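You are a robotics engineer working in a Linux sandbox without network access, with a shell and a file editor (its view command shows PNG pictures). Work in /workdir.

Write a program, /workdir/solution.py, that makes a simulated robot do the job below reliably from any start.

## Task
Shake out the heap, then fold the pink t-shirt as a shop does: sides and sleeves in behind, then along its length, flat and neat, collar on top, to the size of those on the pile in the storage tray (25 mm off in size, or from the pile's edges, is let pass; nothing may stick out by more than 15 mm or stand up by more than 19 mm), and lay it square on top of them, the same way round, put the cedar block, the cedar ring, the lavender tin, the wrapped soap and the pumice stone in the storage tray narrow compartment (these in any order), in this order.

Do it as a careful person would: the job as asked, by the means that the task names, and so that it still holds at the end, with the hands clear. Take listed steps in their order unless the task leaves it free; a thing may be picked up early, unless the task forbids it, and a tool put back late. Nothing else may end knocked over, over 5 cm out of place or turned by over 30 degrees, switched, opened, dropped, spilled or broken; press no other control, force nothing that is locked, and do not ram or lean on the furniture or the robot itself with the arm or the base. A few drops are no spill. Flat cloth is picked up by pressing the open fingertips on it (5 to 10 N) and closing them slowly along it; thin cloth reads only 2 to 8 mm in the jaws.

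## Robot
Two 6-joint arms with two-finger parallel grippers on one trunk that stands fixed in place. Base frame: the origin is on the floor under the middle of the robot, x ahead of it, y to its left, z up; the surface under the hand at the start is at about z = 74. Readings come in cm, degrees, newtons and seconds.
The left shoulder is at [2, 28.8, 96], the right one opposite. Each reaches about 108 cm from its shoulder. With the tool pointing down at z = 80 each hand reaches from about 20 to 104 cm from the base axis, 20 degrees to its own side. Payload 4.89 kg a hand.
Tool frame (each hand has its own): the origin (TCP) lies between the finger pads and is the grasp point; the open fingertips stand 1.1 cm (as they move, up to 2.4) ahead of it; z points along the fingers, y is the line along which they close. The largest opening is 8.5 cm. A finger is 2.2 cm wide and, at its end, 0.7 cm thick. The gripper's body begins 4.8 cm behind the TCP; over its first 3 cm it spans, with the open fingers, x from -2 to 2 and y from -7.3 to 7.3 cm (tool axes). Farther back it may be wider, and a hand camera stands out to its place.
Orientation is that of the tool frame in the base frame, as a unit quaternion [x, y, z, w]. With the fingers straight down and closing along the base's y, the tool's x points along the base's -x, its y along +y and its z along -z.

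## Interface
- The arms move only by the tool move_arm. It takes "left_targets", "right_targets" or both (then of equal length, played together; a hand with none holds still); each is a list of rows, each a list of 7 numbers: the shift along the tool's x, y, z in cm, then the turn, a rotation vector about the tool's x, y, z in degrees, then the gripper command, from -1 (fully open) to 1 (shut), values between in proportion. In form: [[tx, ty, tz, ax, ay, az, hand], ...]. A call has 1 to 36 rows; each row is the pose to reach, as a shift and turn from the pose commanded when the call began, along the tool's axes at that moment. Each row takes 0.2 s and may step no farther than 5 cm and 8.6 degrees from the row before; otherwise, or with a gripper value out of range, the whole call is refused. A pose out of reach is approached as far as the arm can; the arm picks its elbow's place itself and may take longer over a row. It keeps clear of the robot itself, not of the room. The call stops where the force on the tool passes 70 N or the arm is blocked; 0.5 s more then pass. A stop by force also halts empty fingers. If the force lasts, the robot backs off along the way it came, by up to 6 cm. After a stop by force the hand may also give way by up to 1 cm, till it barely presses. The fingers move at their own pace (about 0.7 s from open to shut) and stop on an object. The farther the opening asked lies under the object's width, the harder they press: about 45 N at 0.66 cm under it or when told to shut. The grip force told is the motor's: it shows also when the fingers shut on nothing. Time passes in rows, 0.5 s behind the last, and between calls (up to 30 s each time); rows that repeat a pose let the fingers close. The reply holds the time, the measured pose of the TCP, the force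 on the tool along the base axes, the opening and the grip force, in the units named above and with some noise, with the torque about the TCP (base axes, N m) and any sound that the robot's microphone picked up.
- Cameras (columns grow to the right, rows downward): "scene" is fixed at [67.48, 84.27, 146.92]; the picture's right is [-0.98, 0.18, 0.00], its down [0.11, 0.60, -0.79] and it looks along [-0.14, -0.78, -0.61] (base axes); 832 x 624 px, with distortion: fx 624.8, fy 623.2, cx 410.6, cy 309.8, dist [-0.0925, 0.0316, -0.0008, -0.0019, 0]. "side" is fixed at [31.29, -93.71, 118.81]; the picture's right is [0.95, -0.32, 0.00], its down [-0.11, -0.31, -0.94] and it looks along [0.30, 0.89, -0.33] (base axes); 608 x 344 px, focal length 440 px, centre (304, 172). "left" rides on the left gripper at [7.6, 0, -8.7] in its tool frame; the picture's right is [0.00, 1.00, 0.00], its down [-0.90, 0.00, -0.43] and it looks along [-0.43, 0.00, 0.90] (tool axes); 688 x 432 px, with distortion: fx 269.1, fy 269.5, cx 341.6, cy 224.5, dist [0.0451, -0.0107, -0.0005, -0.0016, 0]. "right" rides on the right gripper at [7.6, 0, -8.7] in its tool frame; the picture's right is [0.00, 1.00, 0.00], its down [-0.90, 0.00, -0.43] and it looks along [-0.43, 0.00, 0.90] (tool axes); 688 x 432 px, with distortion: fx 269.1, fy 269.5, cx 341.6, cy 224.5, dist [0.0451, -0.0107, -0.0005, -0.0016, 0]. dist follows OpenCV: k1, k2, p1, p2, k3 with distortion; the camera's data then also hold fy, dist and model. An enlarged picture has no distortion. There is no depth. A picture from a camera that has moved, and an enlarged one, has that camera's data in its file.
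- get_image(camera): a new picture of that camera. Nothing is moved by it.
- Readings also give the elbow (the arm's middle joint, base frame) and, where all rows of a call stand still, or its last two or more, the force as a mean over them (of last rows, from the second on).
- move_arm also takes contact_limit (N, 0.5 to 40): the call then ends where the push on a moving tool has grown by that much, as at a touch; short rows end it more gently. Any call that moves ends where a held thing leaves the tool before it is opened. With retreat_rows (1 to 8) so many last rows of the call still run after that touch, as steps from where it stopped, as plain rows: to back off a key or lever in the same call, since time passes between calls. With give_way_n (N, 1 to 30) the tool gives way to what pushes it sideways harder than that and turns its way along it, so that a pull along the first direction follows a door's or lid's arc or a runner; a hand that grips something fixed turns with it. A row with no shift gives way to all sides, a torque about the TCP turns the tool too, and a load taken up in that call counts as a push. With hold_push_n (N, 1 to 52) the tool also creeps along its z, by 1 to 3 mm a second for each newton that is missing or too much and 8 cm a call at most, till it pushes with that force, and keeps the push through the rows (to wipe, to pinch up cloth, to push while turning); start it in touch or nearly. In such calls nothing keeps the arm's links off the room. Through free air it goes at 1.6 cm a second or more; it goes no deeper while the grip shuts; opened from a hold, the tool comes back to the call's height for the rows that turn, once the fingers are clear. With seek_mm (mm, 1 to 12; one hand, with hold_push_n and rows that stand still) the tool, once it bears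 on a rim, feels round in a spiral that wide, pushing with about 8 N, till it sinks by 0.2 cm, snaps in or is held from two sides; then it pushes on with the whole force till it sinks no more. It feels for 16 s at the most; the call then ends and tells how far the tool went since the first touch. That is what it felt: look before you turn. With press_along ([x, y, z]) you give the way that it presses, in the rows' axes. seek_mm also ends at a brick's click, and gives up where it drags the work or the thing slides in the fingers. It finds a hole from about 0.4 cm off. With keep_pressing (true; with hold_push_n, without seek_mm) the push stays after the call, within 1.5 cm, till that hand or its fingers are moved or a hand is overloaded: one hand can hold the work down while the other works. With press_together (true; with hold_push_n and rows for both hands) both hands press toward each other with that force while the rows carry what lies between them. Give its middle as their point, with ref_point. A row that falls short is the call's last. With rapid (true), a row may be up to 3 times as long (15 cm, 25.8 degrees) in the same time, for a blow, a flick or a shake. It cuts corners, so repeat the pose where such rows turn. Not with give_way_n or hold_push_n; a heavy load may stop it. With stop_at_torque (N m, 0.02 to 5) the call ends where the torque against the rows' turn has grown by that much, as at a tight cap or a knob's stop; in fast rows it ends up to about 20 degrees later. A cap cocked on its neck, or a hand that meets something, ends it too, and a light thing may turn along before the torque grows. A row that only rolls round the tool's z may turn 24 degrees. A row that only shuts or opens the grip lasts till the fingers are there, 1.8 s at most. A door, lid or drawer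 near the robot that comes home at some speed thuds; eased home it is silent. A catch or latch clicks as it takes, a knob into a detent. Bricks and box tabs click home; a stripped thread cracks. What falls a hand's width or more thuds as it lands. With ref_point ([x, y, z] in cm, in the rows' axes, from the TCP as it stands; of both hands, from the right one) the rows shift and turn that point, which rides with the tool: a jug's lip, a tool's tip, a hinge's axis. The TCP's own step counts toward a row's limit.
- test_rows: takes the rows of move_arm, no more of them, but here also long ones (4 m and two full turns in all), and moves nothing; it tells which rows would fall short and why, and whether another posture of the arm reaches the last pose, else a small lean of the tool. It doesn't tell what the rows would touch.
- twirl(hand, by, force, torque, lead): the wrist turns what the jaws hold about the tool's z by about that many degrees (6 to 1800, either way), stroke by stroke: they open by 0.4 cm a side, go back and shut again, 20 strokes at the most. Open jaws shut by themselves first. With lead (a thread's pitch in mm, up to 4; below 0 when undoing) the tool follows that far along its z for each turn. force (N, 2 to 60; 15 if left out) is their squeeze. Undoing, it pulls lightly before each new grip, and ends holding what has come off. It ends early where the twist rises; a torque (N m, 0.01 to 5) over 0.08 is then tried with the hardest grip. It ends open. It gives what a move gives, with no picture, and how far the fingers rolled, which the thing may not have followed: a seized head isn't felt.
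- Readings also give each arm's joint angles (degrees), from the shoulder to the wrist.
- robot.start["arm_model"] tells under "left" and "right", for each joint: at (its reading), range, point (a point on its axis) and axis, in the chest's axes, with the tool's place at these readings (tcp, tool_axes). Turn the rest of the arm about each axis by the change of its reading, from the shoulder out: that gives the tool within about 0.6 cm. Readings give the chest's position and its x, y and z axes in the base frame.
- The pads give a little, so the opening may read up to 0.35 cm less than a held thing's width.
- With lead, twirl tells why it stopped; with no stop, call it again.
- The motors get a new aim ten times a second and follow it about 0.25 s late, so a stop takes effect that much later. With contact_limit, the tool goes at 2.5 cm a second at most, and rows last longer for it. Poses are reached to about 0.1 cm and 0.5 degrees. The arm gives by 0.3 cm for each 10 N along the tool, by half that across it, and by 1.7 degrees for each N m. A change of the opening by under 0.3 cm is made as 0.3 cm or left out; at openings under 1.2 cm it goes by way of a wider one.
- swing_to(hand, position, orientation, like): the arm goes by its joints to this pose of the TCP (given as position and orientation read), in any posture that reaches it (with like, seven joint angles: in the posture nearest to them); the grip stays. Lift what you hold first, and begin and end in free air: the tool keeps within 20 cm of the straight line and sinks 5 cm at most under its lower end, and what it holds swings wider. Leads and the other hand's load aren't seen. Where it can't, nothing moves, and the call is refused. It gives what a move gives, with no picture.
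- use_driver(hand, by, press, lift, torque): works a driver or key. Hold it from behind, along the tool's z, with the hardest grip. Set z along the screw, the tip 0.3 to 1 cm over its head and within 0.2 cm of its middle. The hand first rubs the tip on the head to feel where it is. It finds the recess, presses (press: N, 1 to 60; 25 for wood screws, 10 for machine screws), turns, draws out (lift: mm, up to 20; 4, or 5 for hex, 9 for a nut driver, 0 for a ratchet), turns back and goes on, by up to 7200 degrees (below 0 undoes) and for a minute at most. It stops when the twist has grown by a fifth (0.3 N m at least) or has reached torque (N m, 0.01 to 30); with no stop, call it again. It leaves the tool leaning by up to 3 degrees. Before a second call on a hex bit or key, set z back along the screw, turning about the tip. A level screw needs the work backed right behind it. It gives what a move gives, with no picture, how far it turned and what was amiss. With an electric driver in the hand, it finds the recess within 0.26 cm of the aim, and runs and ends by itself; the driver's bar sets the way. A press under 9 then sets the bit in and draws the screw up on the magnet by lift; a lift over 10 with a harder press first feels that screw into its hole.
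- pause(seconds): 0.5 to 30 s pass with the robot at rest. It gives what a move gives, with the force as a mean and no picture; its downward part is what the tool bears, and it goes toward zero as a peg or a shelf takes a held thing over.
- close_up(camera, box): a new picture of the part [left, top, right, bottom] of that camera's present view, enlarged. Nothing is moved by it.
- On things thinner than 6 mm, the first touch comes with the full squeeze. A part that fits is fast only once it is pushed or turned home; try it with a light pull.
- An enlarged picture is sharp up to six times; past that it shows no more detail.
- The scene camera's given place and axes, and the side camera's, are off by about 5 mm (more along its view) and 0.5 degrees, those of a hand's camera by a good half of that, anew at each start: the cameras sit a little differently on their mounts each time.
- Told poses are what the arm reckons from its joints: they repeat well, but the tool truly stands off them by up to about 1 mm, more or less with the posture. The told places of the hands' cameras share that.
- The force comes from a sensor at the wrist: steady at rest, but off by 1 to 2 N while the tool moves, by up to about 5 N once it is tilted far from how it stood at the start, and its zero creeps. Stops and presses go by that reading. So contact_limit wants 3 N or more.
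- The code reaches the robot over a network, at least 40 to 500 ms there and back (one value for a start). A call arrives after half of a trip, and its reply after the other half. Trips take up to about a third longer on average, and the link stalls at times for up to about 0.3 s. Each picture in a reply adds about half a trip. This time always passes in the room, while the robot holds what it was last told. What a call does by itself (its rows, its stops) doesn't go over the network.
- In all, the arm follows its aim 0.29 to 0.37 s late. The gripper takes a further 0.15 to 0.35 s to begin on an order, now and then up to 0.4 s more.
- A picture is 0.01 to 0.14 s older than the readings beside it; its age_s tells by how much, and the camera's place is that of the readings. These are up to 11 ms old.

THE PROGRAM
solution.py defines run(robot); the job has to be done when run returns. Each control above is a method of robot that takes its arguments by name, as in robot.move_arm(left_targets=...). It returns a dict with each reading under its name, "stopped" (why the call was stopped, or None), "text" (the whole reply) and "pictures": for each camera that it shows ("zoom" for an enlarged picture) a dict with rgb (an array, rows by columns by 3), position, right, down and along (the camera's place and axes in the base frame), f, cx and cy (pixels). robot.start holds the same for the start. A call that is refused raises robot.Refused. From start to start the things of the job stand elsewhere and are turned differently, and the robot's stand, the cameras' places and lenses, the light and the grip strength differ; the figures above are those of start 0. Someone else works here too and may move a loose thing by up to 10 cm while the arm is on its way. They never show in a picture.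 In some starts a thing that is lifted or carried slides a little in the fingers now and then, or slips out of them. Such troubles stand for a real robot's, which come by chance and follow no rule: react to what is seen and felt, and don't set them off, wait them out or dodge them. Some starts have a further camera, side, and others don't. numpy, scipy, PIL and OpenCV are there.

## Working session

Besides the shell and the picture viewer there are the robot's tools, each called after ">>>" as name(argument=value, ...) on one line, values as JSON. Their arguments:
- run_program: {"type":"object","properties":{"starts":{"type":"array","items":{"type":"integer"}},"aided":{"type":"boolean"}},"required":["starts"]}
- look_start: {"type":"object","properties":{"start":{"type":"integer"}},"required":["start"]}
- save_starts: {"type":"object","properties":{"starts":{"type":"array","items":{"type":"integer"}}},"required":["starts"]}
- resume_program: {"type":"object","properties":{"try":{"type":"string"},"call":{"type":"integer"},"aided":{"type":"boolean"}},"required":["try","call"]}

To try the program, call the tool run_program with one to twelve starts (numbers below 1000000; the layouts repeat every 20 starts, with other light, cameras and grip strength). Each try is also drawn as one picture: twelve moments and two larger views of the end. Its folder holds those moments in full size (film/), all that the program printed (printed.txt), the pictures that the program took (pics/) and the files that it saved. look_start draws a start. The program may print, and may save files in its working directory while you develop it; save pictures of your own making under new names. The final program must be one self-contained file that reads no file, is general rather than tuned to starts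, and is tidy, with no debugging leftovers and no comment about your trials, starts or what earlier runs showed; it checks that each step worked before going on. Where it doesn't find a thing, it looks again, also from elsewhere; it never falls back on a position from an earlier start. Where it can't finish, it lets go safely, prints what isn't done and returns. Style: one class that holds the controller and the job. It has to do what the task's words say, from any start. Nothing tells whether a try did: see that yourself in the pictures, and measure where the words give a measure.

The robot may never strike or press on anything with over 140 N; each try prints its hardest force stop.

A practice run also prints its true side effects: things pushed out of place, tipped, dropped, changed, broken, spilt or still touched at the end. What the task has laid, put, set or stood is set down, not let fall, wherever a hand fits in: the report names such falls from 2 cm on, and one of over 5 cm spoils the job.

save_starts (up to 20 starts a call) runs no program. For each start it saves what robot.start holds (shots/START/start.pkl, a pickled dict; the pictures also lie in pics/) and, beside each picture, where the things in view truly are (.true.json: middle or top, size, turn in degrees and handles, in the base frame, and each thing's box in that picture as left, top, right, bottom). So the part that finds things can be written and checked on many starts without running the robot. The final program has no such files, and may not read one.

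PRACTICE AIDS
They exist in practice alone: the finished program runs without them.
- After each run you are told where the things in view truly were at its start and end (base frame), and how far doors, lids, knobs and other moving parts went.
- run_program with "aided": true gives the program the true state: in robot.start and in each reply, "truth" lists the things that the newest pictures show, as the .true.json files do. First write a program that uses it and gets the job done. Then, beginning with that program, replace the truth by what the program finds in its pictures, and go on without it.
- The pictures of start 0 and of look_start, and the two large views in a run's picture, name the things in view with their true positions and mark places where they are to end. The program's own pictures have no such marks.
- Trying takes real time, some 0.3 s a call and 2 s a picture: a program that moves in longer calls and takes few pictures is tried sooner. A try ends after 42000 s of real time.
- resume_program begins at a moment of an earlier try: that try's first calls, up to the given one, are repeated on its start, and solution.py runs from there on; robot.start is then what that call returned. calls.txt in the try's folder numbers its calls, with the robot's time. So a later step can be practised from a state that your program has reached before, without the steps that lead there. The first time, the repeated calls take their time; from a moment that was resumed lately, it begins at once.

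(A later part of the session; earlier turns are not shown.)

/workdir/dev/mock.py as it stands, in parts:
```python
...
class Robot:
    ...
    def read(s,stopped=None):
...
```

```bash
cd /workdir; sed -n 720,1000p dev/main.py; cat dev/wrap.py dev/x2.py
```

```text
            return None
        return hem, self.inset(mask, points, self.to_world(place, np.multiply((56.0, 20.0), (1, side))))

    @staticmethod
    def inset(mask, points, spot, margin=2.2):
        """The point nearest to spot that lies well on the cloth."""
        inner = points[cv2.distanceTransform(mask.astype("u1"), cv2.DIST_L2, 5) * 0.25 > margin]
        return inner[np.linalg.norm(inner - spot, axis=1).argmin()]

    def match_flat(self, mask, points):
        """Where the shirt's body lies (the middle of its hem), and how far its hem, shoulders and sides miss."""
        parts = [[(0.0, 18.0), (0.0, -18.0)], [NAPE, COLLAR_BEND, COLLAR_TIP, NECK, (59.5, 18.0)],
                 [(30.0, 23.8), (4.0, 24.0)]]
        outline = self.outline(parts[0], parts[1], self.mirrored(parts[1]), parts[2], self.mirrored(parts[2]))
        outline[:, 0] -= 32
        fits = [self.fit(mask, points, outline, np.array([*points[mask].mean(0), yaw]), 9, 16) for yaw in (90, -90)]
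        place, misses = min(fits, key=lambda fit: np.minimum(np.abs(fit[1]), 3).mean())
        place[:2] = self.to_world(place, (-32, 0))
        far_side = outline[:, 1] * np.sign(place[2]) < -23
        groups = outline[:, 0] < -30, outline[:, 0] > 25, far_side
        return place, [np.percentile(np.abs(misses[group]), 85) for group in groups]

    def front_is_up(self, place, pictures):
        """Whether the deep front neckline shows."""
        return self.neckline(place, pictures) > 0.03

    def neckline(self, place, pictures):
        hand = "left" if place[2] > 0 else "right"
        corners = self.to_world(place, [(along, across) for along in (44, 68) for across in (-14, 14)])
        picture = self.enlarged(hand, pictures[hand], corners, TABLE)
        local = self.grid((49, 61), (-5, 5), 0.1)
        local[..., 0] += local[..., 1] ** 2 / 15
        light = self.tones([picture], self.to_world(place, local), TABLE + 0.4)[..., 2]
        profile = cv2.GaussianBlur(np.nan_to_num(light, nan=np.nanmean(light)).mean(1)[:, None], (0, 0), 1.5)[:, 0]
        dips = np.minimum(profile[:-16], profile[16:]) - profile[8:-8]
        return dips[25:80].max()

    def shake_out(self):
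        """Bring the shirt from however it lies to flat and face up; gives its place."""
        for _ in range(8):
            mask, points, pictures = self.view_cloth()
            area = mask.sum() / 16
            place, misses = self.match_flat(mask, points)
            if area > 2400 and sorted(misses)[1] < 2.5:
                if max(misses) < 1.6 and self.front_is_up(place, pictures):
                    return place, mask, points
                far = (1, -np.sign(place[2]))
                hem, upper = (self.inset(mask, points, self.to_world(place, np.multiply(spot, far)))
                              for spot in ((2.0, 21.5), self.sleeve_hold))
                self.lay_flat(hem, upper, abs(self.to_local(place, upper)[1]))
                continue
            spots = self.match_diagonal(mask, points)
            if spots is not None:
                if spots[0][1] < spots[1][1] and self.tub is not None and self.tub[1] > self.middle:
                    self.travel(right=self.rest("right"))
                    self.clear_tub(self.middle - 10)
                    continue
                self.lay_flat(*spots, 21.0)
                continue
            hand = self.grab_heap(points[mask].mean(0))
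            self.take_lowest(self.take_lowest(hand, shake=True), shake=False)
            self.lay_diagonal()
        raise RuntimeError("the shirt does not come to lie flat")

    # ---------------------------------------------------------------- folding

    def tuck(self, place, mask, points, across, slope=0.0):
        """Fold everything beyond a line along the shirt in behind it."""
        local = self.to_local(place, points[mask])
        on_line = local[np.abs(local[:, 1] - across - slope * (local[:, 0] - 32)) < 2.0, 0]
        ends = np.array([on_line.min() + 2.5, on_line.max() - 3.5])
        spots = self.to_world(place, np.column_stack([ends, across + slope * (ends - 32)]))
        spots = dict(zip(("right", "left"), spots[np.argsort(spots[:, 1])]))
        yaw = self.bearing(spots["left"] - spots["right"])
        yaws = {"left": yaw - 180, "right": yaw}
        out = self.heading(place[2] + 90) * np.sign(across)
        self.pinch({hand: (spots[hand], yaws[hand]) for hand in SIDE}, self.ridge_opening)

        def at(outward, height, lean=0.0):
            return {hand: self.pose(hand, spots[hand] + out * outward + 0.6 * SIDE[hand] * self.heading(yaw),
                                    TABLE + height, yaws[hand], -out * lean) for hand in SIDE}

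        lift, drag, lean = self.tuck_lift, self.tuck_drag, self.tuck_lean
        self.move({**at(-2, 3), "pace": 2.0}, at(1 - lift, lift, lean), {"rows": 2})
        self.move({**at(-8, 8, lean), "pace": 3.0}, {**at(drag - 3, 3, lean), "pace": 2.0},
                  {**at(drag, 1.2, lean), "pace": GENTLE})
        self.release(SIDE, 3.0)

    def fold_sides(self, place, mask, points):
        """Fold both sides and sleeves in behind; gives the place of the strip's collar end, and its width."""
        width, far = self.pile_size[1], int(-np.sign(place[2]))
        self.tuck(place, mask, points, far * width / 2)
        mask, points, _ = self.view_cloth()
        stations, edges = self.long_edges(place, points[mask])
        slope, middle = np.polyfit(stations - 32, edges[far], 1)
        if np.abs(edges[far] - middle - slope * (stations - 32)).max() > 3:
            raise RuntimeError("the first side did not fold in cleanly")
        self.tuck(place, mask, points, middle - far * (width + self.tuck_allowance), slope)
        mask, points, _ = self.view_cloth()
        stations, edges = self.long_edges(place, points[mask])
        if np.abs(edges[1] - edges[-1] - width).max() > 6:
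            raise RuntimeError("the sides did not fold to the pile's width")
        strip, size = self.measure_fold(place, points[mask])
        strip[:2] = self.to_world(strip, (size[0] / 2, 0))
        return strip, size[1]

    def lay_on_pile(self, strip, width):
        """Pick the strip up along its last fold, and lay it on the pile collar first with the hem end behind."""
        length, half = self.pile_size[0], width / 2 - 3.0
        crease = self.to_world(strip, (-length - 0.5, 0))
        collar = self.heading(strip[2])
        yaw = self.wrap(strip[2] + 90, 180)

        def at(centre, angle, z, spread=0.3, lean=0.0):
            across = self.heading(angle + 90) * (half + spread)
            x, y = centre + across
            aside = np.clip(0.9 * (-y - 20) + 1.5 * (38 - x), 0, 28)  # keeps the left wrist off the right arm
            leans = {"left": (-aside, -aside / 3), "right": lean * self.heading(angle)}
            return {hand: self.pose(hand, centre + across * SIDE[hand], z, yaw + angle - strip[2], leans[hand])
                    for hand in SIDE}

        self.pinch({hand: (pose[:2], yaw) for hand, pose in at(crease, strip[2], TABLE, 0.0).items()},
                   self.ridge_opening, TABLE + 0.4)
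        ahead = self.heading(self.pile[2])
        fold = self.pile[:2] - ahead * (length / 2 - 2.0)
        hang, drag = length - 2.0, 3.0
        start, end, high = crease + collar * 10, fold + ahead * (hang + drag), PILE_TOP + hang + 4
        legs = [{**at(start, strip[2], TABLE + 14), "pace": 3.0}, at(start, strip[2], high)]
        for part in np.sin(np.linspace(0, np.pi / 2, 19)[1:]) ** 2:
            legs.append({**at(start + (end - start) * part, strip[2] + (self.pile[2] - strip[2]) * part, high),
                         "pace": 2 * SWIFT})
        self.move(*legs, {"rows": 3})
        legs = [{**at(end, self.pile[2], PILE_TOP + hang + 0.5), "pace": 2.0}]
        for left in np.linspace(1, 0, 17)[1:]:
            legs.append(at(fold + ahead * (hang + drag) * left, self.pile[2], PILE_TOP + 1.5 + (hang - 1.5) * left,
                           lean=self.pile_lean * (1 - left)))
        self.move(*legs)
        self.release(SIDE, 3.0)
        self.move({"left": self.pose("left", (48, self.middle - 20), TABLE + 25, self.now("left")[3]), "pace": SWIFT},
                  {"left": self.rest("left"), "pace": SWIFT})

    def do_shirt(self):
        for _ in range(3):
            try:
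                place, mask, points = self.shake_out()
                strip, width = self.fold_sides(place, mask, points)
                self.find_tray()
                self.lay_on_pile(strip, width)
                return True
            except RuntimeError as trouble:
                print("folding the shirt:", trouble)
                self.let_go()
        return False

    # ---------------------------------------------------------------- the small things

    @property
    def compartment(self):
        return np.array([*self.to_world(self.tray, (0, COMPARTMENT_OFFSET)), self.tray[2]])

    def spot_thing(self, name, picture, centre, reach):
        """The place of a thing within reach of centre, its yaw along its length, and the level that it stands on."""
        look, length, width, height = THINGS[name]
        cell = 0.12
        points = self.grid(centre[0] + np.array([-reach, reach]), centre[1] + np.array([-reach, reach]), cell)
        tones = self.tones([picture], points, BOARD_TOP + height)
        likeness = self.likeness(tones, look) * (points[..., 0] > self.near + 1) * (points[..., 0] < self.far)
        window = self.grid((-40, 41), (-40, 41), 1) * cell

        def match(yaw):
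            local = np.abs(self.to_local(np.array([0, 0, yaw]), window))
            beyond = (local - (length / 2, width / 2)).max(-1)
            if length == width:
                beyond = np.linalg.norm(local, axis=-1) - length / 2
            top = np.clip(0.5 - beyond / cell, 0, 1) * (beyond > -RING_WALL if "ring" in name else 1)
            rest = np.clip(0.5 - (beyond - 0.8) / cell, 0, 1) - top
            scores = cv2.filter2D(likeness, -1, top / top.sum() - rest / rest.sum(), borderType=cv2.BORDER_CONSTANT)
            return scores.max(), *points[np.unravel_index(scores.argmax(), scores.shape)], yaw

        best = match(0.0)
        if length != width:
            best = max(map(match, max(map(match, range(0, 180, 12)))[3] + np.arange(-7.5, 8, 1.5)))
        if best[0] < 0.55:
            return None
        place = np.array(best[1:])
        around = self.within(place, (length, width), points, 1.5) & ~self.within(place, (length, width), points, 0.5)
        return place, BOARD_TOP if self.coloured(tones, "slate")[around].mean() > 0.3 else TABLE

    def look_at_thing(self, name, centre, height):
        self.travel(right=self.camera_over("right", centre, height, back=9.5))
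        return self.spot_thing(name, self.photo("right"), centre, height - 15)

    def find_thing(self, name):
        """Search for a thing from above, then look at it closely."""
        beyond = self.to_world(self.tray, (TRAY_SIZE[0] / 2 + 10, 0))
        for centre in (beyond + [0, 4], beyond + [0, 22], beyond - [0, 16], self.compartment[:2], self.tray[:2]):
            seen = self.look_at_thing(name, centre, 38)
            seen = seen and self.look_at_thing(name, seen[0][:2], 24)
            if seen:
                return seen
        raise RuntimeError(f"the {name} is not found")

    def stowed(self, place):
        return self.within(self.compartment, COMPARTMENT_SIZE, place[:2], -1.2)

    def carry_thing(self, name, place, foot, slot, by_sides):
        """Take a thing by its ends or its sides, and set it down lengthwise in the compartment."""
        _, length, width, _ = THINGS[name]
        span, lengthwise = width if by_sides else length, self.compartment[2] + (0 if by_sides else 90)
        yaw = lengthwise if length == width else self.wrap(place[2] + (0 if by_sides else 90), 180, 45)
        depth = 0.5 - 5.7 + np.sqrt(5.7 ** 2 - (span / 2 - 0.54) ** 2)  # fingers held apart reach less far

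        def at(xy, height, angle=lengthwise):
            return {"right": self.pose("right", xy, height + depth, angle, level=True)}

        self.move({**at(place, foot + 5, yaw), "open": {"right": span + 1.8}, "pace": SWIFT}, {})
        self.move({**at(place, foot, yaw), "pace": 0.5}, contact_limit=8)
        self.move({"open": {"right": span - 0.45}}, {"rows": 2})
        if self.width("right") < span - 0.41 or self.readings["right_grip_force"] < 5:
            raise RuntimeError("the fingers did not get hold of it")
        clear = TRAY_RIM + 1.8
        entry = self.to_world(self.compartment, (COMPARTMENT_SIZE[0] / 2 + 7, 0))
        goal = self.to_world(self.compartment, (slot, 0))
        self.move({**at(place, clear, yaw), "pace": GENTLE}, {**at(entry, clear), "pace": 3.5},
                  {**at(goal, clear), "pace": 3.5}, {})
        if self.readings["right_grip_force"] < 5:
            raise RuntimeError("it has slipped out of the fingers")
        self.move({**at(goal, TRAY_FLOOR + 1.0), "pace": 0.5}, {**at(goal, TRAY_FLOOR - 0.1), "pace": 0.15},
                  contact_limit=5, may_stop=True)
        self.move({"open": {"right": span + 0.7}}, {**at(goal, clear + 3), "pace": GENTLE})

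    def stow(self, name, slot, by_sides=False):
        """One try at putting a thing in its slot; tells whether it is then seen in the compartment."""
        try:
            place, foot = self.find_thing(name)
            if self.stowed(place):
                return True
            self.carry_thing(name, place, foot, slot, by_sides)
            seen = self.look_at_thing(name, self.to_world(self.compartment, (slot, 0)), 26)
            return bool(seen) and self.stowed(seen[0])
        except RuntimeError as trouble:
            print(f"putting the {name} away:", trouble)
            self.move({"open": {"right": min(self.opening["right"] + 1.0, OPEN)}},
                      {"right": self.raised("right", 8), "pace": GENTLE}, may_stop=True)
            return False

    def do_things(self):
        """Give each thing a slot of its own in the compartment; gives the things that are not in it."""
        self.find_tray()
        lengths = np.array([thing[1] for thing in THINGS.values()])
        gap = (COMPARTMENT_SIZE[0] - lengths.sum()) / (len(THINGS) + 1)
        slots = dict(zip(THINGS, np.cumsum(lengths + gap) - lengths / 2 - COMPARTMENT_SIZE[0] / 2))
        missing = list(THINGS)
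        for by_sides in (False, False, True, False, True):
            missing = [name for name in missing if not self.stow(name, slots[name], by_sides)]
        return missing

    # ---------------------------------------------------------------- the job

    def run(self):
        self.survey()
        self.clear_tub(self.left_edge - TUB_SIZE[1] / 2 - 8)
        self.do_shirt()
        self.do_things()
        self.travel(right=self.rest("right"))
        if self.tub_home is not None:
            self.move_tub(self.tub_home)
        self.travel(left=self.rest("left"))


def run(robot):
    ShirtJob(robot).run()


# ======================================================================= development only
import time, json, traceback, builtins
_log = open("log.txt", "w")
_T0 = time.time()


def print(*a):
    builtins.print(*a, file=_log, flush=True)


def fmt(v):
        if "rgb" in v:
            return "pic"
        return "{" + " ".join(f"{k}:{fmt(x)}" for k, x in v.items() if k not in ("rgb", "tones")) [:200] + "}"
    if isinstance(v, (list, tuple)):
        return "(" + " ".join(map(fmt, v)) + ")"
    if isinstance(v, np.ndarray):
        return "[" + " ".join(f"{x:.1f}" for x in v.ravel()) + "]" if v.size < 10 and v.dtype.kind in 'fi' else f"<{v.shape}>"
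    if isinstance(v, (float, np.floating)):
        return f"{v:.3f}" if abs(v) < 0.3 else f"{v:.1f}"
    return str(v)


STARTS = np.array([[54.5, 13.38, 108.55], [61.09, 15.64, 110.04], [55.78, 5.69, 103.56], [57.25, 19.49, 106.69], [62.82, 15.59, 102.21], [54.45, 13.5, 106.48], [52.14, 20.66, 108.48], [55.82, 4.96, 106.48], [55.04, 10.57, 108.28], [55.0, 11.04, 104.44], [53.74, 16.17, 108.2], [55.04, 10.64, 108.45], [55.9, 4.27, 102.39], [55.35, 8.63, 102.94], [54.61, 12.3, 102.64], [56.49, 21.81, 109.39], [63.46, 25.85, 111.45], [55.75, 5.6, 106.07], [59.71, 21.68, 111.01], [56.08, 0.16, 107.53]])


class Dev(ShirtJob):
    def __init__(self, robot):
        super().__init__(robot)
        self.layout = int(np.linalg.norm(STARTS - robot.start["left_position"], axis=1).argmin())
        self.mock = robot.start.get("mock")
        self.calls = 0
        self.T = None

    def send(self, tracks, options):
        super().send(tracks, options)
        self.calls += 1
        L = self.readings
        print(f"   {time.time()-_T0:.0f}s c{L['clock']:.1f} #{self.calls} n{len(next(iter(tracks.values())))} {fmt(options) if options else ''} {(L['stopped'] or '')[:70]}",
              *[f"| {h[0]} {fmt(self.now(h))} e{np.linalg.norm(self.now(h)[:3]-tracks[h][-1][:3]):.1f} F{fmt(np.array(L[h+'_wrist_force']))} w{L[h+'_gripper_width']} g{L[h+'_grip_force']:.0f}" for h in tracks],
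              [l for l in L.get("text", "").split("\n") if "ound" in l] or "")
        self.note(L)

    def note(self, L):
        for t in L.get("truth") or []:
            if t["name"] == "pink t-shirt" and t != self.T:
                self.T = t
                print("        T", fmt([np.array(p) for p in t["own_corners"] + [t["neck"]]]), {k: v for k, v in t.items() if k not in ("own_corners", "neck", "name", "box", "corners")})

    def photo(self, hand):
        L = self.robot.get_image(camera=hand)
        self.calls += 1
        self.note(L)
        self.things = {t["name"]: t for t in L.get("truth") or []}
        print(f"   photo #{self.calls} {hand}")
        return self.develop(L["pictures"][hand])

    def enlarged(self, *a):
        self.calls += 1
        return super().enlarged(*a)

    def snap(self, *cams):
        for c in cams:
            if not self.mock:
                try:
                    self.note(self.robot.get_image(camera=c))
                    self.calls += 1
                except Exception:
                    pass

    def check(self, name):
        pass

    def front_is_up(self, *a):
        return self.robot.face_up() if self.mock else super().front_is_up(*a)


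def traced(name):
    inner = getattr(Dev, name)
    static = isinstance(ShirtJob.__dict__.get(name), staticmethod)

    def outer(self, *a, **k):
        print(f"> {name}", fmt(a), fmt(k) if k else "")
        self.check(name)
        out = inner(*a, **k) if static else inner(self, *a, **k)
        if out is not None:
            print(f"< {name}", fmt(out), fmt(self.tub) if name == "read_tub" else "")
        return out
    setattr(Dev, name, outer)


for _n in """survey find_tray find_tub read_tub move_tub view_cloth pinch release let_go grab_heap heap_top take_lowest stretch lay_diagonal lay_flat
 match_diagonal match_flat neckline tuck measure_fold fold_sides lay_on_pile spot_thing carry_thing stow""".split():
    if hasattr(Dev, _n):
        traced(_n)


def run(robot):
    job = Job(robot)
    try:
        job.run()
    except Exception as e:
        print(traceback.format_exc())
        builtins.print("EXC", repr(e)[:150])
    builtins.print(f"layout {job.layout} clock {job.readings['clock']:.0f} real {time.time()-_T0:.0f}")

class Enough(Exception):
    pass


class Job(Dev):
    def check(self, name):
        if not self.mock and name in ("grab_heap", "lay_flat", "tuck", "lay_on_pile", "stow") and time.time() - _T0 > (6300 if name != "grab_heap" else 3600):
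            raise Enough(name)

    def lay_flat(self, hem, upper, w):
        super().lay_flat(hem, upper, w)
        if self.mock:
            c = self.robot.c
            s = 1 if upper[1] > hem[1] else -1
            c.x = np.c_[max(self.near + 4, 26) + 22 + s * (1 if getattr(self, 'again', 0) else -1) * c.uv[:, 0], self.middle + s * (c.uv[:, 1] - 32), 74.3 + 0 * c.uv[:, 0]]
            c.v[:] = 0
            self.again = 1

    def move(self, *legs, **k):
        out = super().move(*legs, **k)
        if self.holding and getattr(self, "filming", False):
            self.snap("scene", "side")
        return out

    def tuck(self, *a):
        self.filming = True
        super().tuck(*a)

    def view_cloth(self):
        out = super().view_cloth()
        self.snap("scene")
        return out

    def run(self):
        self.tuck_drag, self.tuck_lean = {0: (3, 30), 9: (3, 30), 1: (2, 0), 15: (2, 0), 7: (4, 45), 2: (4, 45)}.get(self.layout, (3, 30))
        self.sleeve_hold = (51.0, 27.0) if self.layout in (0, 1, 7) else (49.0, 31.0)
        self.survey()
        print(self.near, self.far, self.left_edge, fmt(self.pile), fmt(self.pile_size), fmt(self.tray))
        self.clear_tub(self.left_edge - TUB_SIZE[1] / 2 - 8)
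        builtins.print("shirt", self.do_shirt())
        self.filming = False
        for dy in (-7, 7):
            self.travel(right=self.camera_over("right", self.pile[:2] + [0, dy], 45, back=9.5))
            self.enlarged("right", self.photo("right"), self.to_world(self.pile, self.corners((44, 36))), PILE_TOP + 2)
        self.snap("scene", "side")
        if not self.mock:
            self.stow("pumice stone", 0.0)
        self.travel(right=self.rest("right"))
        self.move_tub(self.tub_home)
        self.travel(left=self.rest("left"))
```

```bash
cd /workdir; cat dev/main.py dev/wrap.py dev/x2.py > solution.py; python3 -c "import ast;ast.parse(open('solution.py').read())"
```

```text
(no output)
```

>>> run_program(starts=[0,1,2,7,9,15], aided=true)

```text
start 0: the program ran to its end; ended at 226 s after 116 calls; force stops 0; side effects: none; picture: runs/009_start0/film.png
truly, at the start (base frame, cm): pink t-shirt middle [47.7, 7.8, 78.4], its own corners (two of the hem, then the upper outer ends) [[38.3, 7.0, 74.3], [48.7, 9.6, 74.2], [39.6, -4.8, 75.2], [40.8, 13.7, 74.1]], the middle of its top edge [58.6, 4.6, 74.4], 12% lying open; cedar block middle [74.1, -26.0, 75.9], turned -86.0 degrees; storage tray narrow compartment top [48.5, -23.5, 74.5], turned -93.0 degrees; cedar ring middle [80.9, -41.0, 75.7], turned -94.0 degrees; lavender tin middle [80.9, -31.0, 76.0], turned -94.0 degrees; wrapped soap middle [74.1, -36.0, 75.9], turned -86.0 degrees; pumice stone middle [74.1, -46.0, 76.2], turned -86.0 degrees; folded pink t-shirt middle [47.3, -44.8, 77.4], turned -92.0 degrees; folded pink t-shirt middle [48.2, -44.9, 75.4], turned -94.0 degrees; storage tray middle [47.6, -40.5, 75.5], turned -93.0 degrees; small board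 middle [77.5, -36.0, 74.4], turned -90.0 degrees; clothes tub middle [58.3, 32.8, 78.5], turned -94.0 degrees; blue scarf middle [66.9, -72.9, 76.7], its own corners [[73.5, -65.9, 74.4], [57.9, -66.7, 74.4], [58.3, -77.6, 74.4], [76.6, -80.4, 74.6]], 28% lying open; shallow tub middle [66.5, -73.1, 76.5], turned -90.0 degrees
truly, at the end (base frame, cm): pink t-shirt middle [45.9, 19.8, 74.6], its own corners (two of the hem, then the upper outer ends) [[51.8, -19.0, 74.1], [39.4, -2.5, 74.5], [25.7, 47.6, 74.1], [78.5, 21.7, 75.3]], the middle of its top edge [48.2, 35.3, 75.0], 67% lying open; cedar block middle [74.1, -26.0, 75.9], turned -86.0 degrees; storage tray narrow compartment top [48.5, -23.5, 74.5], turned -93.0 degrees; cedar ring middle [80.9, -41.0, 75.7], turned -94.0 degrees; lavender tin middle [80.9, -31.0, 76.0], turned -94.0 degrees; wrapped soap middle [74.1, -36.0, 75.9], turned -86.0 degrees; pumice stone middle [48.8, -23.9, 75.9], turned -4.0 degrees; folded pink t-shirt middle [47.3, -44.8, 77.4], turned -92.0 degrees
shirt False
layout 0 clock 226 real 3563

start 1: the program ran to its end; ended at 180 s after 94 calls; force stops 0; side effects: pink tee on the floor; picture: runs/009_start1/film.png
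truly, at the start (base frame, cm): pink t-shirt middle [42.7, 12.7, 78.4], its own corners (two of the hem, then the upper outer ends) [[33.3, 12.0, 74.3], [43.7, 14.6, 74.2], [34.6, 0.2, 75.2], [35.8, 18.7, 74.1]], the middle of its top edge [53.6, 9.6, 74.4], 12% lying open; cedar block middle [77.1, -23.0, 75.9], turned -94.0 degrees; storage tray narrow compartment top [45.6, -16.1, 74.5], turned -96.0 degrees; cedar ring middle [81.8, -38.7, 75.7], turned -102.0 degrees; lavender tin middle [83.1, -28.8, 76.0], turned -102.0 degrees; wrapped soap middle [75.7, -32.9, 75.9], turned -94.0 degrees; pumice stone middle [74.4, -42.8, 76.2], turned -94.0 degrees; folded pink t-shirt middle [43.2, -37.3, 77.4], turned -96.0 degrees; folded pink t-shirt middle [43.9, -37.8, 75.4], turned -97.0 degrees; storage tray middle [43.7, -33.0, 75.5], turned -96.0 degrees; small board middle [79.1, -33.3, 74.4], turned -98.0 degrees; clothes tub middle [61.7, 39.1, 78.5], turned -112.0 degrees
truly, at the end (base frame, cm): pink t-shirt middle [50.1, 60.6, 2.3], its own corners (two of the hem, then the upper outer ends) [[54.2, 71.0, 0.2], [53.9, 71.7, 1.0], [35.4, 64.1, 1.1], [52.6, 64.8, 0.1]], the middle of its top edge [45.5, 72.4, 5.0], 19% lying open; cedar block middle [77.1, -23.0, 75.9], turned -94.0 degrees; storage tray narrow compartment top [45.6, -16.1, 74.5], turned -96.0 degrees; cedar ring middle [81.8, -38.7, 75.7], turned -102.0 degrees; lavender tin middle [83.1, -28.8, 76.0], turned -102.0 degrees; wrapped soap middle [75.7, -32.9, 75.9], turned -94.0 degrees; pumice stone middle [46.1, -16.9, 75.9], turned -5.0 degrees; folded pink t-shirt middle [43.2, -37.3, 77.4], turned -96.0 degrees
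shirt False
layout 1 clock 180 real 2867

start 2: the program ran to its end; ended at 300 s after 117 calls; force stops 0; side effects: none; picture: runs/009_start2/film.png
truly, at the start (base frame, cm): pink t-shirt middle [54.3, -1.8, 78.4], its own corners (two of the hem, then the upper outer ends) [[63.7, -1.0, 74.3], [53.3, -3.6, 74.2], [62.4, 10.8, 75.2], [61.2, -7.7, 74.1]], the middle of its top edge [43.4, 1.4, 74.4], 12% lying open; cedar block middle [80.0, -32.5, 75.9], turned -71.0 degrees; storage tray narrow compartment top [52.7, -29.9, 74.5], turned -90.0 degrees; cedar ring middle [90.5, -45.2, 75.7], turned -79.0 degrees; lavender tin middle [87.9, -35.6, 76.0], turned -79.0 degrees; wrapped soap middle [82.6, -42.2, 75.9], turned -71.0 degrees; pumice stone middle [85.2, -51.8, 76.2], turned -71.0 degrees; folded pink t-shirt middle [52.8, -51.2, 77.4], turned -89.0 degrees; storage tray middle [52.9, -46.9, 75.5], turned -90.0 degrees; folded pink t-shirt middle [53.6, -50.9, 75.4], turned -90.0 degrees; small board middle [85.9, -41.3, 74.4], turned -75.0 degrees
truly, at the end (base frame, cm): pink t-shirt middle [53.2, 11.6, 74.5], its own corners (two of the hem, then the upper outer ends) [[72.1, 48.6, 74.2], [31.9, 42.8, 75.6], [35.1, -10.0, 74.5], [84.0, 0.1, 74.1]], the middle of its top edge [52.7, -17.8, 74.2], 87% lying open; cedar block middle [80.0, -32.5, 75.9], turned -71.0 degrees; storage tray narrow compartment top [52.7, -29.9, 74.5], turned -90.0 degrees; cedar ring middle [90.5, -45.2, 75.7], turned -79.0 degrees; lavender tin middle [87.9, -35.6, 76.0], turned -79.0 degrees; wrapped soap middle [82.6, -42.2, 75.9], turned -71.0 degrees; pumice stone middle [85.2, -51.8, 76.2], turned -71.0 degrees
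EXC Enough('lay_flat')
layout 2 clock 299 real 6603

start 7: the program ran to its end; ended at 224 s after 116 calls; force stops 0; side effects: none; picture: runs/009_start7/film.png
truly, at the start (base frame, cm): pink t-shirt middle [49.3, -6.8, 78.4], its own corners (two of the hem, then the upper outer ends) [[58.7, -6.0, 74.3], [48.3, -8.6, 74.2], [57.4, 5.7, 75.2], [56.2, -12.7, 74.1]], the middle of its top edge [38.4, -3.6, 74.4], 12% lying open; cedar block middle [78.6, -37.0, 75.9], turned -100.0 degrees; storage tray narrow compartment top [47.8, -33.5, 74.5], turned -92.0 degrees; cedar ring middle [81.7, -53.2, 75.7], turned -108.0 degrees; lavender tin middle [84.1, -43.5, 76.0], turned -108.0 degrees; wrapped soap middle [76.3, -46.7, 75.9], turned -100.0 degrees; pumice stone middle [73.9, -56.5, 76.2], turned -100.0 degrees; folded pink t-shirt middle [47.0, -54.8, 77.4], turned -91.0 degrees; folded pink t-shirt middle [47.9, -54.8, 75.4], turned -93.0 degrees; storage tray middle [47.3, -50.5, 75.5], turned -92.0 degrees; clothes tub middle [59.8, 20.5, 78.5], turned -93.0 degrees; small board middle [79.6, -47.5, 74.4], turned -104.0 degrees; blue scarf middle [66.9, -82.9, 76.7], its own corners [[73.5, -75.9, 74.4], [57.9, -76.7, 74.4], [58.3, -87.6, 74.4], [76.5, -90.4, 74.6]], 28% lying open; shallow tub middle [66.5, -83.1, 76.5], turned -90.0 degrees
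truly, at the end (base frame, cm): pink t-shirt middle [47.9, 3.9, 74.4], its own corners (two of the hem, then the upper outer ends) [[68.0, 37.5, 74.2], [25.8, 38.5, 74.2], [39.5, -11.5, 74.2], [80.6, -13.4, 74.1]], the middle of its top edge [46.1, -26.8, 74.2], 85% lying open; cedar block middle [78.6, -37.0, 75.9], turned -100.0 degrees; storage tray narrow compartment top [47.8, -33.5, 74.5], turned -92.0 degrees; cedar ring middle [81.7, -53.2, 75.7], turned -108.0 degrees; lavender tin middle [84.1, -43.5, 76.0], turned -108.0 degrees; wrapped soap middle [76.3, -46.7, 75.9], turned -100.0 degrees; pumice stone middle [48.1, -33.3, 75.9], turned -2.0 degrees; folded pink t-shirt middle [47.0, -54.8, 77.4], turned -91.0 degrees
shirt False
layout 7 clock 224 real 3492

start 9: the program ran to its end; ended at 178 s after 89 calls; force stops 0; side effects: pink tee on the floor; picture: runs/009_start9/film.png
truly, at the start (base frame, cm): pink t-shirt middle [54.3, 8.2, 78.4], its own corners (two of the hem, then the upper outer ends) [[63.7, 9.0, 74.3], [53.3, 6.4, 74.2], [62.4, 20.8, 75.2], [61.2, 2.3, 74.1]], the middle of its top edge [43.4, 11.4, 74.4], 12% lying open; cedar block middle [79.1, -21.0, 75.9], turned -86.0 degrees; storage tray narrow compartment top [52.7, -17.5, 74.5], turned -88.0 degrees; cedar ring middle [85.9, -36.0, 75.7], turned -94.0 degrees; lavender tin middle [85.9, -26.0, 76.0], turned -94.0 degrees; wrapped soap middle [79.1, -31.0, 75.9], turned -86.0 degrees; pumice stone middle [79.1, -41.0, 76.2], turned -86.0 degrees; folded pink t-shirt middle [53.2, -38.8, 77.4], turned -88.0 degrees; folded pink t-shirt middle [53.9, -38.4, 75.4], turned -89.0 degrees; storage tray middle [53.2, -34.5, 75.5], turned -88.0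 degrees; small board middle [82.5, -31.0, 74.4], turned -90.0 degrees
truly, at the end (base frame, cm): pink t-shirt middle [52.2, 59.2, 2.7], its own corners (two of the hem, then the upper outer ends) [[54.3, 79.7, 0.2], [49.9, 46.5, 4.9], [44.2, 54.5, 1.6], [41.1, 64.9, 4.6]], the middle of its top edge [41.6, 60.8, 0.2], 18% lying open; cedar block middle [79.1, -21.0, 75.9], turned -86.0 degrees; storage tray narrow compartment top [52.7, -17.5, 74.5], turned -88.0 degrees; cedar ring middle [85.9, -36.0, 75.7], turned -94.0 degrees; lavender tin middle [85.9, -26.0, 76.0], turned -94.0 degrees; wrapped soap middle [79.1, -31.0, 75.9], turned -86.0 degrees; pumice stone middle [80.6, -38.4, 76.2], turned -86.0 degrees; folded pink t-shirt middle [53.2, -38.8, 77.4], turned -88.0 degrees
shirt False
layout 9 clock 178 real 2894

start 15: the program ran to its end; ended at 199 s after 98 calls; force stops 0; side effects: pink tee on the floor; picture: runs/009_start15/film.png
truly, at the start (base frame, cm): pink t-shirt middle [52.7, 17.7, 78.4], its own corners (two of the hem, then the upper outer ends) [[43.3, 17.0, 74.3], [53.7, 19.6, 74.2], [44.6, 5.2, 75.2], [45.8, 23.7, 74.1]], the middle of its top edge [63.6, 14.6, 74.4], 12% lying open; cedar block middle [80.4, -14.7, 75.9], turned -58.0 degrees; storage tray narrow compartment top [51.0, -13.8, 74.5], turned -88.0 degrees; cedar ring middle [93.4, -24.7, 75.7], turned -66.0 degrees; lavender tin middle [88.7, -15.9, 76.0], turned -66.0 degrees; wrapped soap middle [85.1, -23.5, 75.9], turned -58.0 degrees; pumice stone middle [89.8, -32.4, 76.2], turned -58.0 degrees; folded pink t-shirt middle [51.5, -35.2, 77.4], turned -88.0 degrees; folded pink t-shirt middle [52.2, -34.7, 75.4], turned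 -89.0 degrees; storage tray middle [51.5, -30.8, 75.5], turned -88.0 degrees; clothes tub middle [62.3, 46.2, 78.5], turned -89.0 degrees; blue scarf middle [71.9, -62.9, 76.7], its own corners [[78.5, -55.9, 74.4], [62.9, -56.7, 74.4], [63.3, -67.6, 74.4], [81.5, -70.4, 74.6]], 28% lying open; shallow tub middle [71.5, -63.1, 76.5], turned -90.0 degrees
truly, at the end (base frame, cm): cedar block middle [80.4, -14.7, 75.9], turned -58.0 degrees; storage tray narrow compartment top [51.0, -13.8, 74.5], turned -88.0 degrees; cedar ring middle [93.4, -24.7, 75.7], turned -66.0 degrees; lavender tin middle [88.7, -15.9, 76.0], turned -66.0 degrees; wrapped soap middle [85.1, -23.5, 75.9], turned -58.0 degrees; pumice stone middle [51.2, -14.0, 75.9], turned 3.0 degrees
shirt False
layout 15 clock 199 real 2949
```

```bash
cd /workdir; for s in 0 1 2 7 9 15; do echo "=== $s"; grep -v '^   ' runs/009_start$s/log.txt | grep -v -E '^(>|<) (find_tub|read_tub|survey|find_tray|release|view_cloth|measure_fold|spot_thing|stow|carry)' | cut -c1-170 | head -70; done
```

```text
=== 0
23.5 103.0 54.5 [46.9 -45.2 -2.9] [36.3 27.8] [47.5 -40.8 -4.3]
> move_tub ([90.9 32.0 180.0]) 
> match_flat (<(350, 378)> <(350, 378, 2)>) 
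< match_flat ([57.6 36.7 -81.4] (24.7 30.6 29.4)) 
> match_diagonal (<(350, 378)> <(350, 378, 2)>) 
> grab_heap ([47.7 7.3]) 
> heap_top ((pic pic) [47.7 7.3]) 
< heap_top ([50.4 8.8] 87.5) 
< grab_heap left 
> take_lowest (left) {shake:True}
> pinch ({right:([41.4 39.0] 63.3)} 6.0) 
< take_lowest right 
> take_lowest (right) {shake:False}
> pinch ({left:([46.8 18.2] -94.7)} 6.0) 
< take_lowest left 
> lay_diagonal () 
> stretch (16) 
< stretch 64.3 
> match_flat (<(350, 378)> <(350, 378, 2)>) 
< match_flat ([51.4 -10.8 85.1] (13.3 21.8 0.207)) 
> match_diagonal (<(350, 378)> <(350, 378, 2)>) 
< match_diagonal ([71.8 49.1] [50.0 2.4]) 
> lay_flat ([71.8 49.1] [50.0 2.4] 21.0) 
> pinch ({left:([71.8 49.1] -115.1) right:([50.0 2.4] 64.9)} 5.0) 
> stretch (8) 
< stretch 58.5 
> match_flat (<(350, 378)> <(350, 378, 2)>) 
< match_flat ([55.1 37.9 -102.5] (0.6 7.1 3.4)) 
> match_diagonal (<(350, 378)> <(350, 378, 2)>) 
> grab_heap ([47.7 13.9]) 
> heap_top ((pic pic) [47.7 13.9]) 
< heap_top ([40.7 2.9] 90.0) 
< grab_heap left 
> take_lowest (left) {shake:True}
folding the shirt: what the hand held has slipped out of its fingers
> let_go () 
> match_flat (<(350, 378)> <(350, 378, 2)>) 
< match_flat ([55.1 37.9 -102.4] (0.6 7.1 3.3)) 
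> match_diagonal (<(350, 378)> <(350, 378, 2)>) 
> grab_heap ([47.7 13.9]) 
> heap_top ((pic pic) [47.7 13.9]) 
< heap_top ([40.7 3.9] 91.5) 
< grab_heap left 
> take_lowest (left) {shake:True}
folding the shirt: what the hand held has slipped out of its fingers
> let_go () 
> match_flat (<(350, 378)> <(350, 378, 2)>) 
< match_flat ([55.1 37.9 -102.4] (0.5 7.1 3.4)) 
> match_diagonal (<(350, 378)> <(350, 378, 2)>) 
> grab_heap ([47.7 13.9]) 
> heap_top ((pic pic) [47.7 13.9]) 
< heap_top ([41.2 3.4] 91.0) 
< grab_heap left 
> take_lowest (left) {shake:True}
folding the shirt: what the hand held has slipped out of its fingers
> let_go () 
> move_tub ([58.3 32.9 86.2]) 
=== 1
18.5 98.0 60.0 [43.5 -37.6 -5.7] [36.0 27.3] [44.3 -33.2 -6.3]
> move_tub ([85.9 37.5 180.0]) 
> match_flat (<(350, 367)> <(350, 367, 2)>) 
< match_flat ([55.3 30.5 -81.6] (17.8 35.4 28.2)) 
> match_diagonal (<(350, 367)> <(350, 367, 2)>) 
> grab_heap ([43.4 12.9]) 
> heap_top ((pic pic) [43.4 12.9]) 
< heap_top ([44.9 14.4] 87.0) 
< grab_heap left 
> take_lowest (left) {shake:True}
> pinch ({right:([49.2 43.9] 111.1)} 6.0) 
< take_lowest right 
> take_lowest (right) {shake:False}
folding the shirt: the arm was stopped (out of reach)
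> let_go () 
> match_flat (<(350, 367)> <(350, 367, 2)>) 
< match_flat ([65.0 75.3 -103.9] (18.8 27.3 27.4)) 
> match_diagonal (<(350, 367)> <(350, 367, 2)>) 
> grab_heap ([46.8 54.6]) 
> heap_top ((pic pic) [46.8 54.6]) 
< heap_top ([43.5 56.9] 81.5) 
< grab_heap left 
> take_lowest (left) {shake:True}
> pinch ({right:([54.2 40.6] 108.2)} 6.0) 
< take_lowest right 
> take_lowest (right) {shake:False}
folding the shirt: the arm was stopped (out of reach)
> let_go () 
> match_flat (<(350, 367)> <(350, 367, 2)>) 
< match_flat ([31.8 -18.5 107.8] (28.7 8.4 35.1)) 
> match_diagonal (<(350, 367)> <(350, 367, 2)>) 
> grab_heap ([15.4 22.5]) 
> heap_top ((pic pic) [15.4 22.5]) 
< heap_top ([6.6 41.0] 85.0) 
folding the shirt: the arm was stopped (out of reach)
> let_go () 
> move_tub ([61.3 38.9 68.3]) 
=== 2
28.5 109.0 50.0 [53.0 -51.6 1.5] [36.0 27.4] [53.1 -47.2 0.6]
> move_tub ([96.9 27.5 180.0]) 
> match_flat (<(354, 390)> <(354, 390, 2)>) 
< match_flat ([79.0 -3.8 139.3] (23.5 37.6 27.2)) 
> match_diagonal (<(354, 390)> <(354, 390, 2)>) 
> grab_heap ([54.2 -0.4]) 
> heap_top ((pic pic) [54.2 -0.4]) 
< heap_top ([51.7 -2.2] 88.0) 
< grab_heap left 
> take_lowest (left) {shake:True}
> pinch ({right:([58.5 25.6] 115.4)} 6.0) 
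< take_lowest right 
> take_lowest (right) {shake:False}
> pinch ({left:([57.7 25.9] -105.1)} 6.0) 
< take_lowest left 
> lay_diagonal () 
> stretch (16) 
< stretch 74.3 
> match_flat (<(354, 390)> <(354, 390, 2)>) 
< match_flat ([51.6 32.2 -65.9] (4.1 8.7 8.6)) 
> match_diagonal (<(354, 390)> <(354, 390, 2)>) 
< match_diagonal ([75.4 46.6] [42.8 -1.2]) 
> lay_flat ([75.4 46.6] [42.8 -1.2] 21.0) 
> pinch ({left:([75.4 46.6] -124.3) right:([42.8 -1.2] 55.7)} 5.0) 
> stretch (8) 
< stretch 61.0 
> match_flat (<(354, 390)> <(354, 390, 2)>) 
< match_flat ([50.3 39.4 -83.1] (4.5 1.9 2.0)) 
> lay_flat ([72.0 38.8] [84.0 -6.7] 27.9) 
> pinch ({left:([72.0 38.8] -75.2) right:([84.0 -6.7] 104.8)} 5.0) 
> stretch (8) 
< stretch 54.1 
> match_flat (<(354, 390)> <(354, 390, 2)>) 
< match_flat ([51.9 46.1 -83.0] (0.127 2.1 0.9)) 
> lay_flat ([73.5 46.5] [86.0 3.3] 28.6) 
> pinch ({left:([73.5 46.5] -73.9) right:([86.0 3.3] 106.1)} 5.0) 
> stretch (8) 
< stretch 51.9 
> match_flat (<(354, 390)> <(354, 390, 2)>) 
< match_flat ([52.4 46.9 -83.2] (0.122 2.5 0.229)) 
> lay_flat ([74.0 47.3] [85.8 2.0] 27.8) 
> pinch ({left:([74.0 47.3] -75.4) right:([85.8 2.0] 104.6)} 5.0) 
> stretch (8) 
< stretch 51.1 
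> match_flat (<(354, 390)> <(354, 390, 2)>) 
< match_flat ([52.5 44.9 -87.2] (0.125 2.2 2.8)) 
> lay_flat ([71.0 43.5] [85.0 -1.5] 30.2) 
> pinch ({left:([71.0 43.5] -72.7) right:([85.0 -1.5] 107.3)} 5.0) 
> stretch (8) 
< stretch 54.0 
> match_flat (<(354, 390)> <(354, 390, 2)>) 
< match_flat ([49.9 43.8 -84.2] (4.0 0.6 0.8)) 
> lay_flat ([71.5 44.0] [84.2 -1.2] 29.7) 
> pinch ({left:([71.5 44.0] -74.3) right:([84.2 -1.2] 105.7)} 5.0) 
> stretch (8) 
< stretch 51.6 
> match_flat (<(354, 390)> <(354, 390, 2)>) 
< match_flat ([55.2 46.9 -93.6] (0.262 1.3 4.6)) 
> lay_flat ([72.2 42.5] [81.2 -2.0] 29.1) 
> pinch ({left:([72.2 42.5] -78.6) right:([81.2 -2.0] 101.4)} 5.0) 
> stretch (8) 
< stretch 52.0 
folding the shirt: the shirt does not come to lie flat
> let_go () 
> match_flat (<(354, 390)> <(354, 390, 2)>) 
< match_flat ([50.5 47.5 -84.2] (0.271 3.4 0.4)) 
> lay_flat ([72.0 47.3] [85.2 0.8] 29.9) 
Traceback (most recent call last):
  File "solution.py", line 1095, in run
  File "solution.py", line 1140, in run
=== 7
24.0 104.0 44.5 [47.1 -54.6 -0.7] [35.7 27.2] [47.5 -50.2 -1.8]
> move_tub ([91.9 22.0 180.0]) 
> match_flat (<(352, 379)> <(352, 379, 2)>) 
< match_flat ([67.8 11.9 -107.8] (21.8 28.0 29.4)) 
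> match_diagonal (<(352, 379)> <(352, 379, 2)>) 
> grab_heap ([49.0 -5.1]) 
> heap_top ((pic pic) [49.0 -5.1]) 
< heap_top ([47.0 -7.3] 87.5) 
< grab_heap left 
> take_lowest (left) {shake:True}
> pinch ({right:([55.3 26.7] 118.1)} 6.0) 
< take_lowest right 
> take_lowest (right) {shake:False}
> pinch ({left:([56.9 16.6] -102.8)} 6.0) 
< take_lowest left 
> lay_diagonal () 
> stretch (16) 
< stretch 66.9 
> match_flat (<(352, 379)> <(352, 379, 2)>) 
< match_flat ([48.2 32.7 -81.2] (12.5 10.6 2.2)) 
> match_diagonal (<(352, 379)> <(352, 379, 2)>) 
< match_diagonal ([72.3 41.0] [44.8 -6.9]) 
> lay_flat ([72.3 41.0] [44.8 -6.9] 21.0) 
> pinch ({left:([72.3 41.0] -119.9) right:([44.8 -6.9] 60.1)} 5.0) 
> stretch (8) 
< stretch 59.5 
> match_flat (<(352, 379)> <(352, 379, 2)>) 
< match_flat ([51.3 -23.9 90.8] (2.8 1.9 4.6)) 
> match_diagonal (<(352, 379)> <(352, 379, 2)>) 
> grab_heap ([49.7 6.0]) 
> heap_top ((pic pic) [49.7 6.0]) 
< heap_top ([56.4 -4.5] 90.5) 
< grab_heap left 
> take_lowest (left) {shake:True}
folding the shirt: what the hand held has slipped out of its fingers
> let_go () 
> match_flat (<(352, 379)> <(352, 379, 2)>) 
< match_flat ([51.5 -23.9 91.1] (2.8 1.9 4.4)) 
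> match_diagonal (<(352, 379)> <(352, 379, 2)>) 
> grab_heap ([49.7 6.0]) 
> heap_top ((pic pic) [49.7 6.0]) 
< heap_top ([56.7 -4.2] 91.0) 
< grab_heap left 
> take_lowest (left) {shake:True}
folding the shirt: what the hand held has slipped out of its fingers
> let_go () 
> match_flat (<(352, 379)> <(352, 379, 2)>) 
< match_flat ([51.5 -23.9 91.1] (2.8 1.9 4.4)) 
> match_diagonal (<(352, 379)> <(352, 379, 2)>) 
> grab_heap ([49.7 6.0]) 
> heap_top ((pic pic) [49.7 6.0]) 
< heap_top ([56.5 -4.2] 91.0) 
< grab_heap left 
> take_lowest (left) {shake:True}
folding the shirt: what the hand held has slipped out of its fingers
> let_go () 
> move_tub ([59.8 20.9 87.1]) 
=== 9
28.5 108.0 59.5 [53.1 -38.8 2.6] [36.2 27.7] [53.3 -34.6 1.2]
> move_tub ([95.9 37.0 180.0]) 
> match_flat (<(350, 377)> <(350, 377, 2)>) 
< match_flat ([72.5 26.9 -108.5] (21.3 27.5 28.5)) 
> match_diagonal (<(350, 377)> <(350, 377, 2)>) 
> grab_heap ([54.0 10.0]) 
> heap_top ((pic pic) [54.0 10.0]) 
< heap_top ([51.7 8.0] 87.5) 
< grab_heap left 
> take_lowest (left) {shake:True}
> pinch ({right:([57.4 36.0] 100.1)} 6.0) 
< take_lowest right 
> take_lowest (right) {shake:False}
folding the shirt: the arm was stopped (out of reach)
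> let_go () 
> match_flat (<(350, 377)> <(350, 377, 2)>) 
< match_flat ([71.3 93.0 -96.3] (19.1 14.5 29.8)) 
> match_diagonal (<(350, 377)> <(350, 377, 2)>) 
> grab_heap ([54.1 50.3]) 
> heap_top ((pic pic) [54.1 50.3]) 
< heap_top ([54.4 55.1] 81.5) 
< grab_heap left 
> take_lowest (left) {shake:True}
> pinch ({right:([51.8 42.6] 72.5)} 6.0) 
< take_lowest right 
> take_lowest (right) {shake:False}
folding the shirt: the arm was stopped (out of reach)
> let_go () 
folding the shirt: the shirt is not found on the table
> let_go () 
putting the pumice stone away: the arm was stopped (stopped in row 10 (right hand): the force on the tool changed by as much as was asked; the commanded pose now lies on 
> move_tub ([82.8 46.5 86.2]) 
=== 15
29.0 109.0 65.0 [51.5 -35.2 2.5] [35.8 27.1] [51.7 -30.9 1.7]
> move_tub ([96.9 42.5 180.0]) 
> match_flat (<(352, 384)> <(352, 384, 2)>) 
< match_flat ([64.5 36.1 -80.6] (18.0 39.5 28.2)) 
> match_diagonal (<(352, 384)> <(352, 384, 2)>) 
> grab_heap ([53.0 17.3]) 
> heap_top ((pic pic) [53.0 17.3]) 
< heap_top ([55.3 18.5] 87.5) 
< grab_heap left 
> take_lowest (left) {shake:True}
> pinch ({right:([46.9 46.4] 72.4)} 6.0) 
< take_lowest right 
> take_lowest (right) {shake:False}
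folding the shirt: the arm was stopped (out of reach)
> let_go () 
> match_flat (<(352, 384)> <(352, 384, 2)>) 
< match_flat ([44.8 78.0 -95.3] (11.9 30.7 1.5)) 
> match_diagonal (<(352, 384)> <(352, 384, 2)>) 
> grab_heap ([53.0 57.2]) 
> heap_top ((pic pic) [53.0 57.2]) 
< heap_top ([53.8 58.2] 82.0) 
< grab_heap left 
> take_lowest (left) {shake:True}
> pinch ({right:([54.7 43.9] 102.8)} 6.0) 
< take_lowest right 
> take_lowest (right) {shake:False}
folding the shirt: the arm was stopped (out of reach)
> let_go () 
> match_flat (<(352, 384)> <(352, 384, 2)>) 
< match_flat ([35.9 27.3 74.0] (41.1 10.7 37.2)) 
> match_diagonal (<(352, 384)> <(352, 384, 2)>) 
> grab_heap ([50.7 67.1]) 
> heap_top ((pic pic) [50.7 67.1]) 
< heap_top ([51.7 70.1] 74.0) 
> pinch ({left:([51.7 70.1] None)} 6.0 74.0) 
folding the shirt: the fingers did not catch the cloth
> let_go () 
> move_tub ([62.2 46.6 91.4]) 
```

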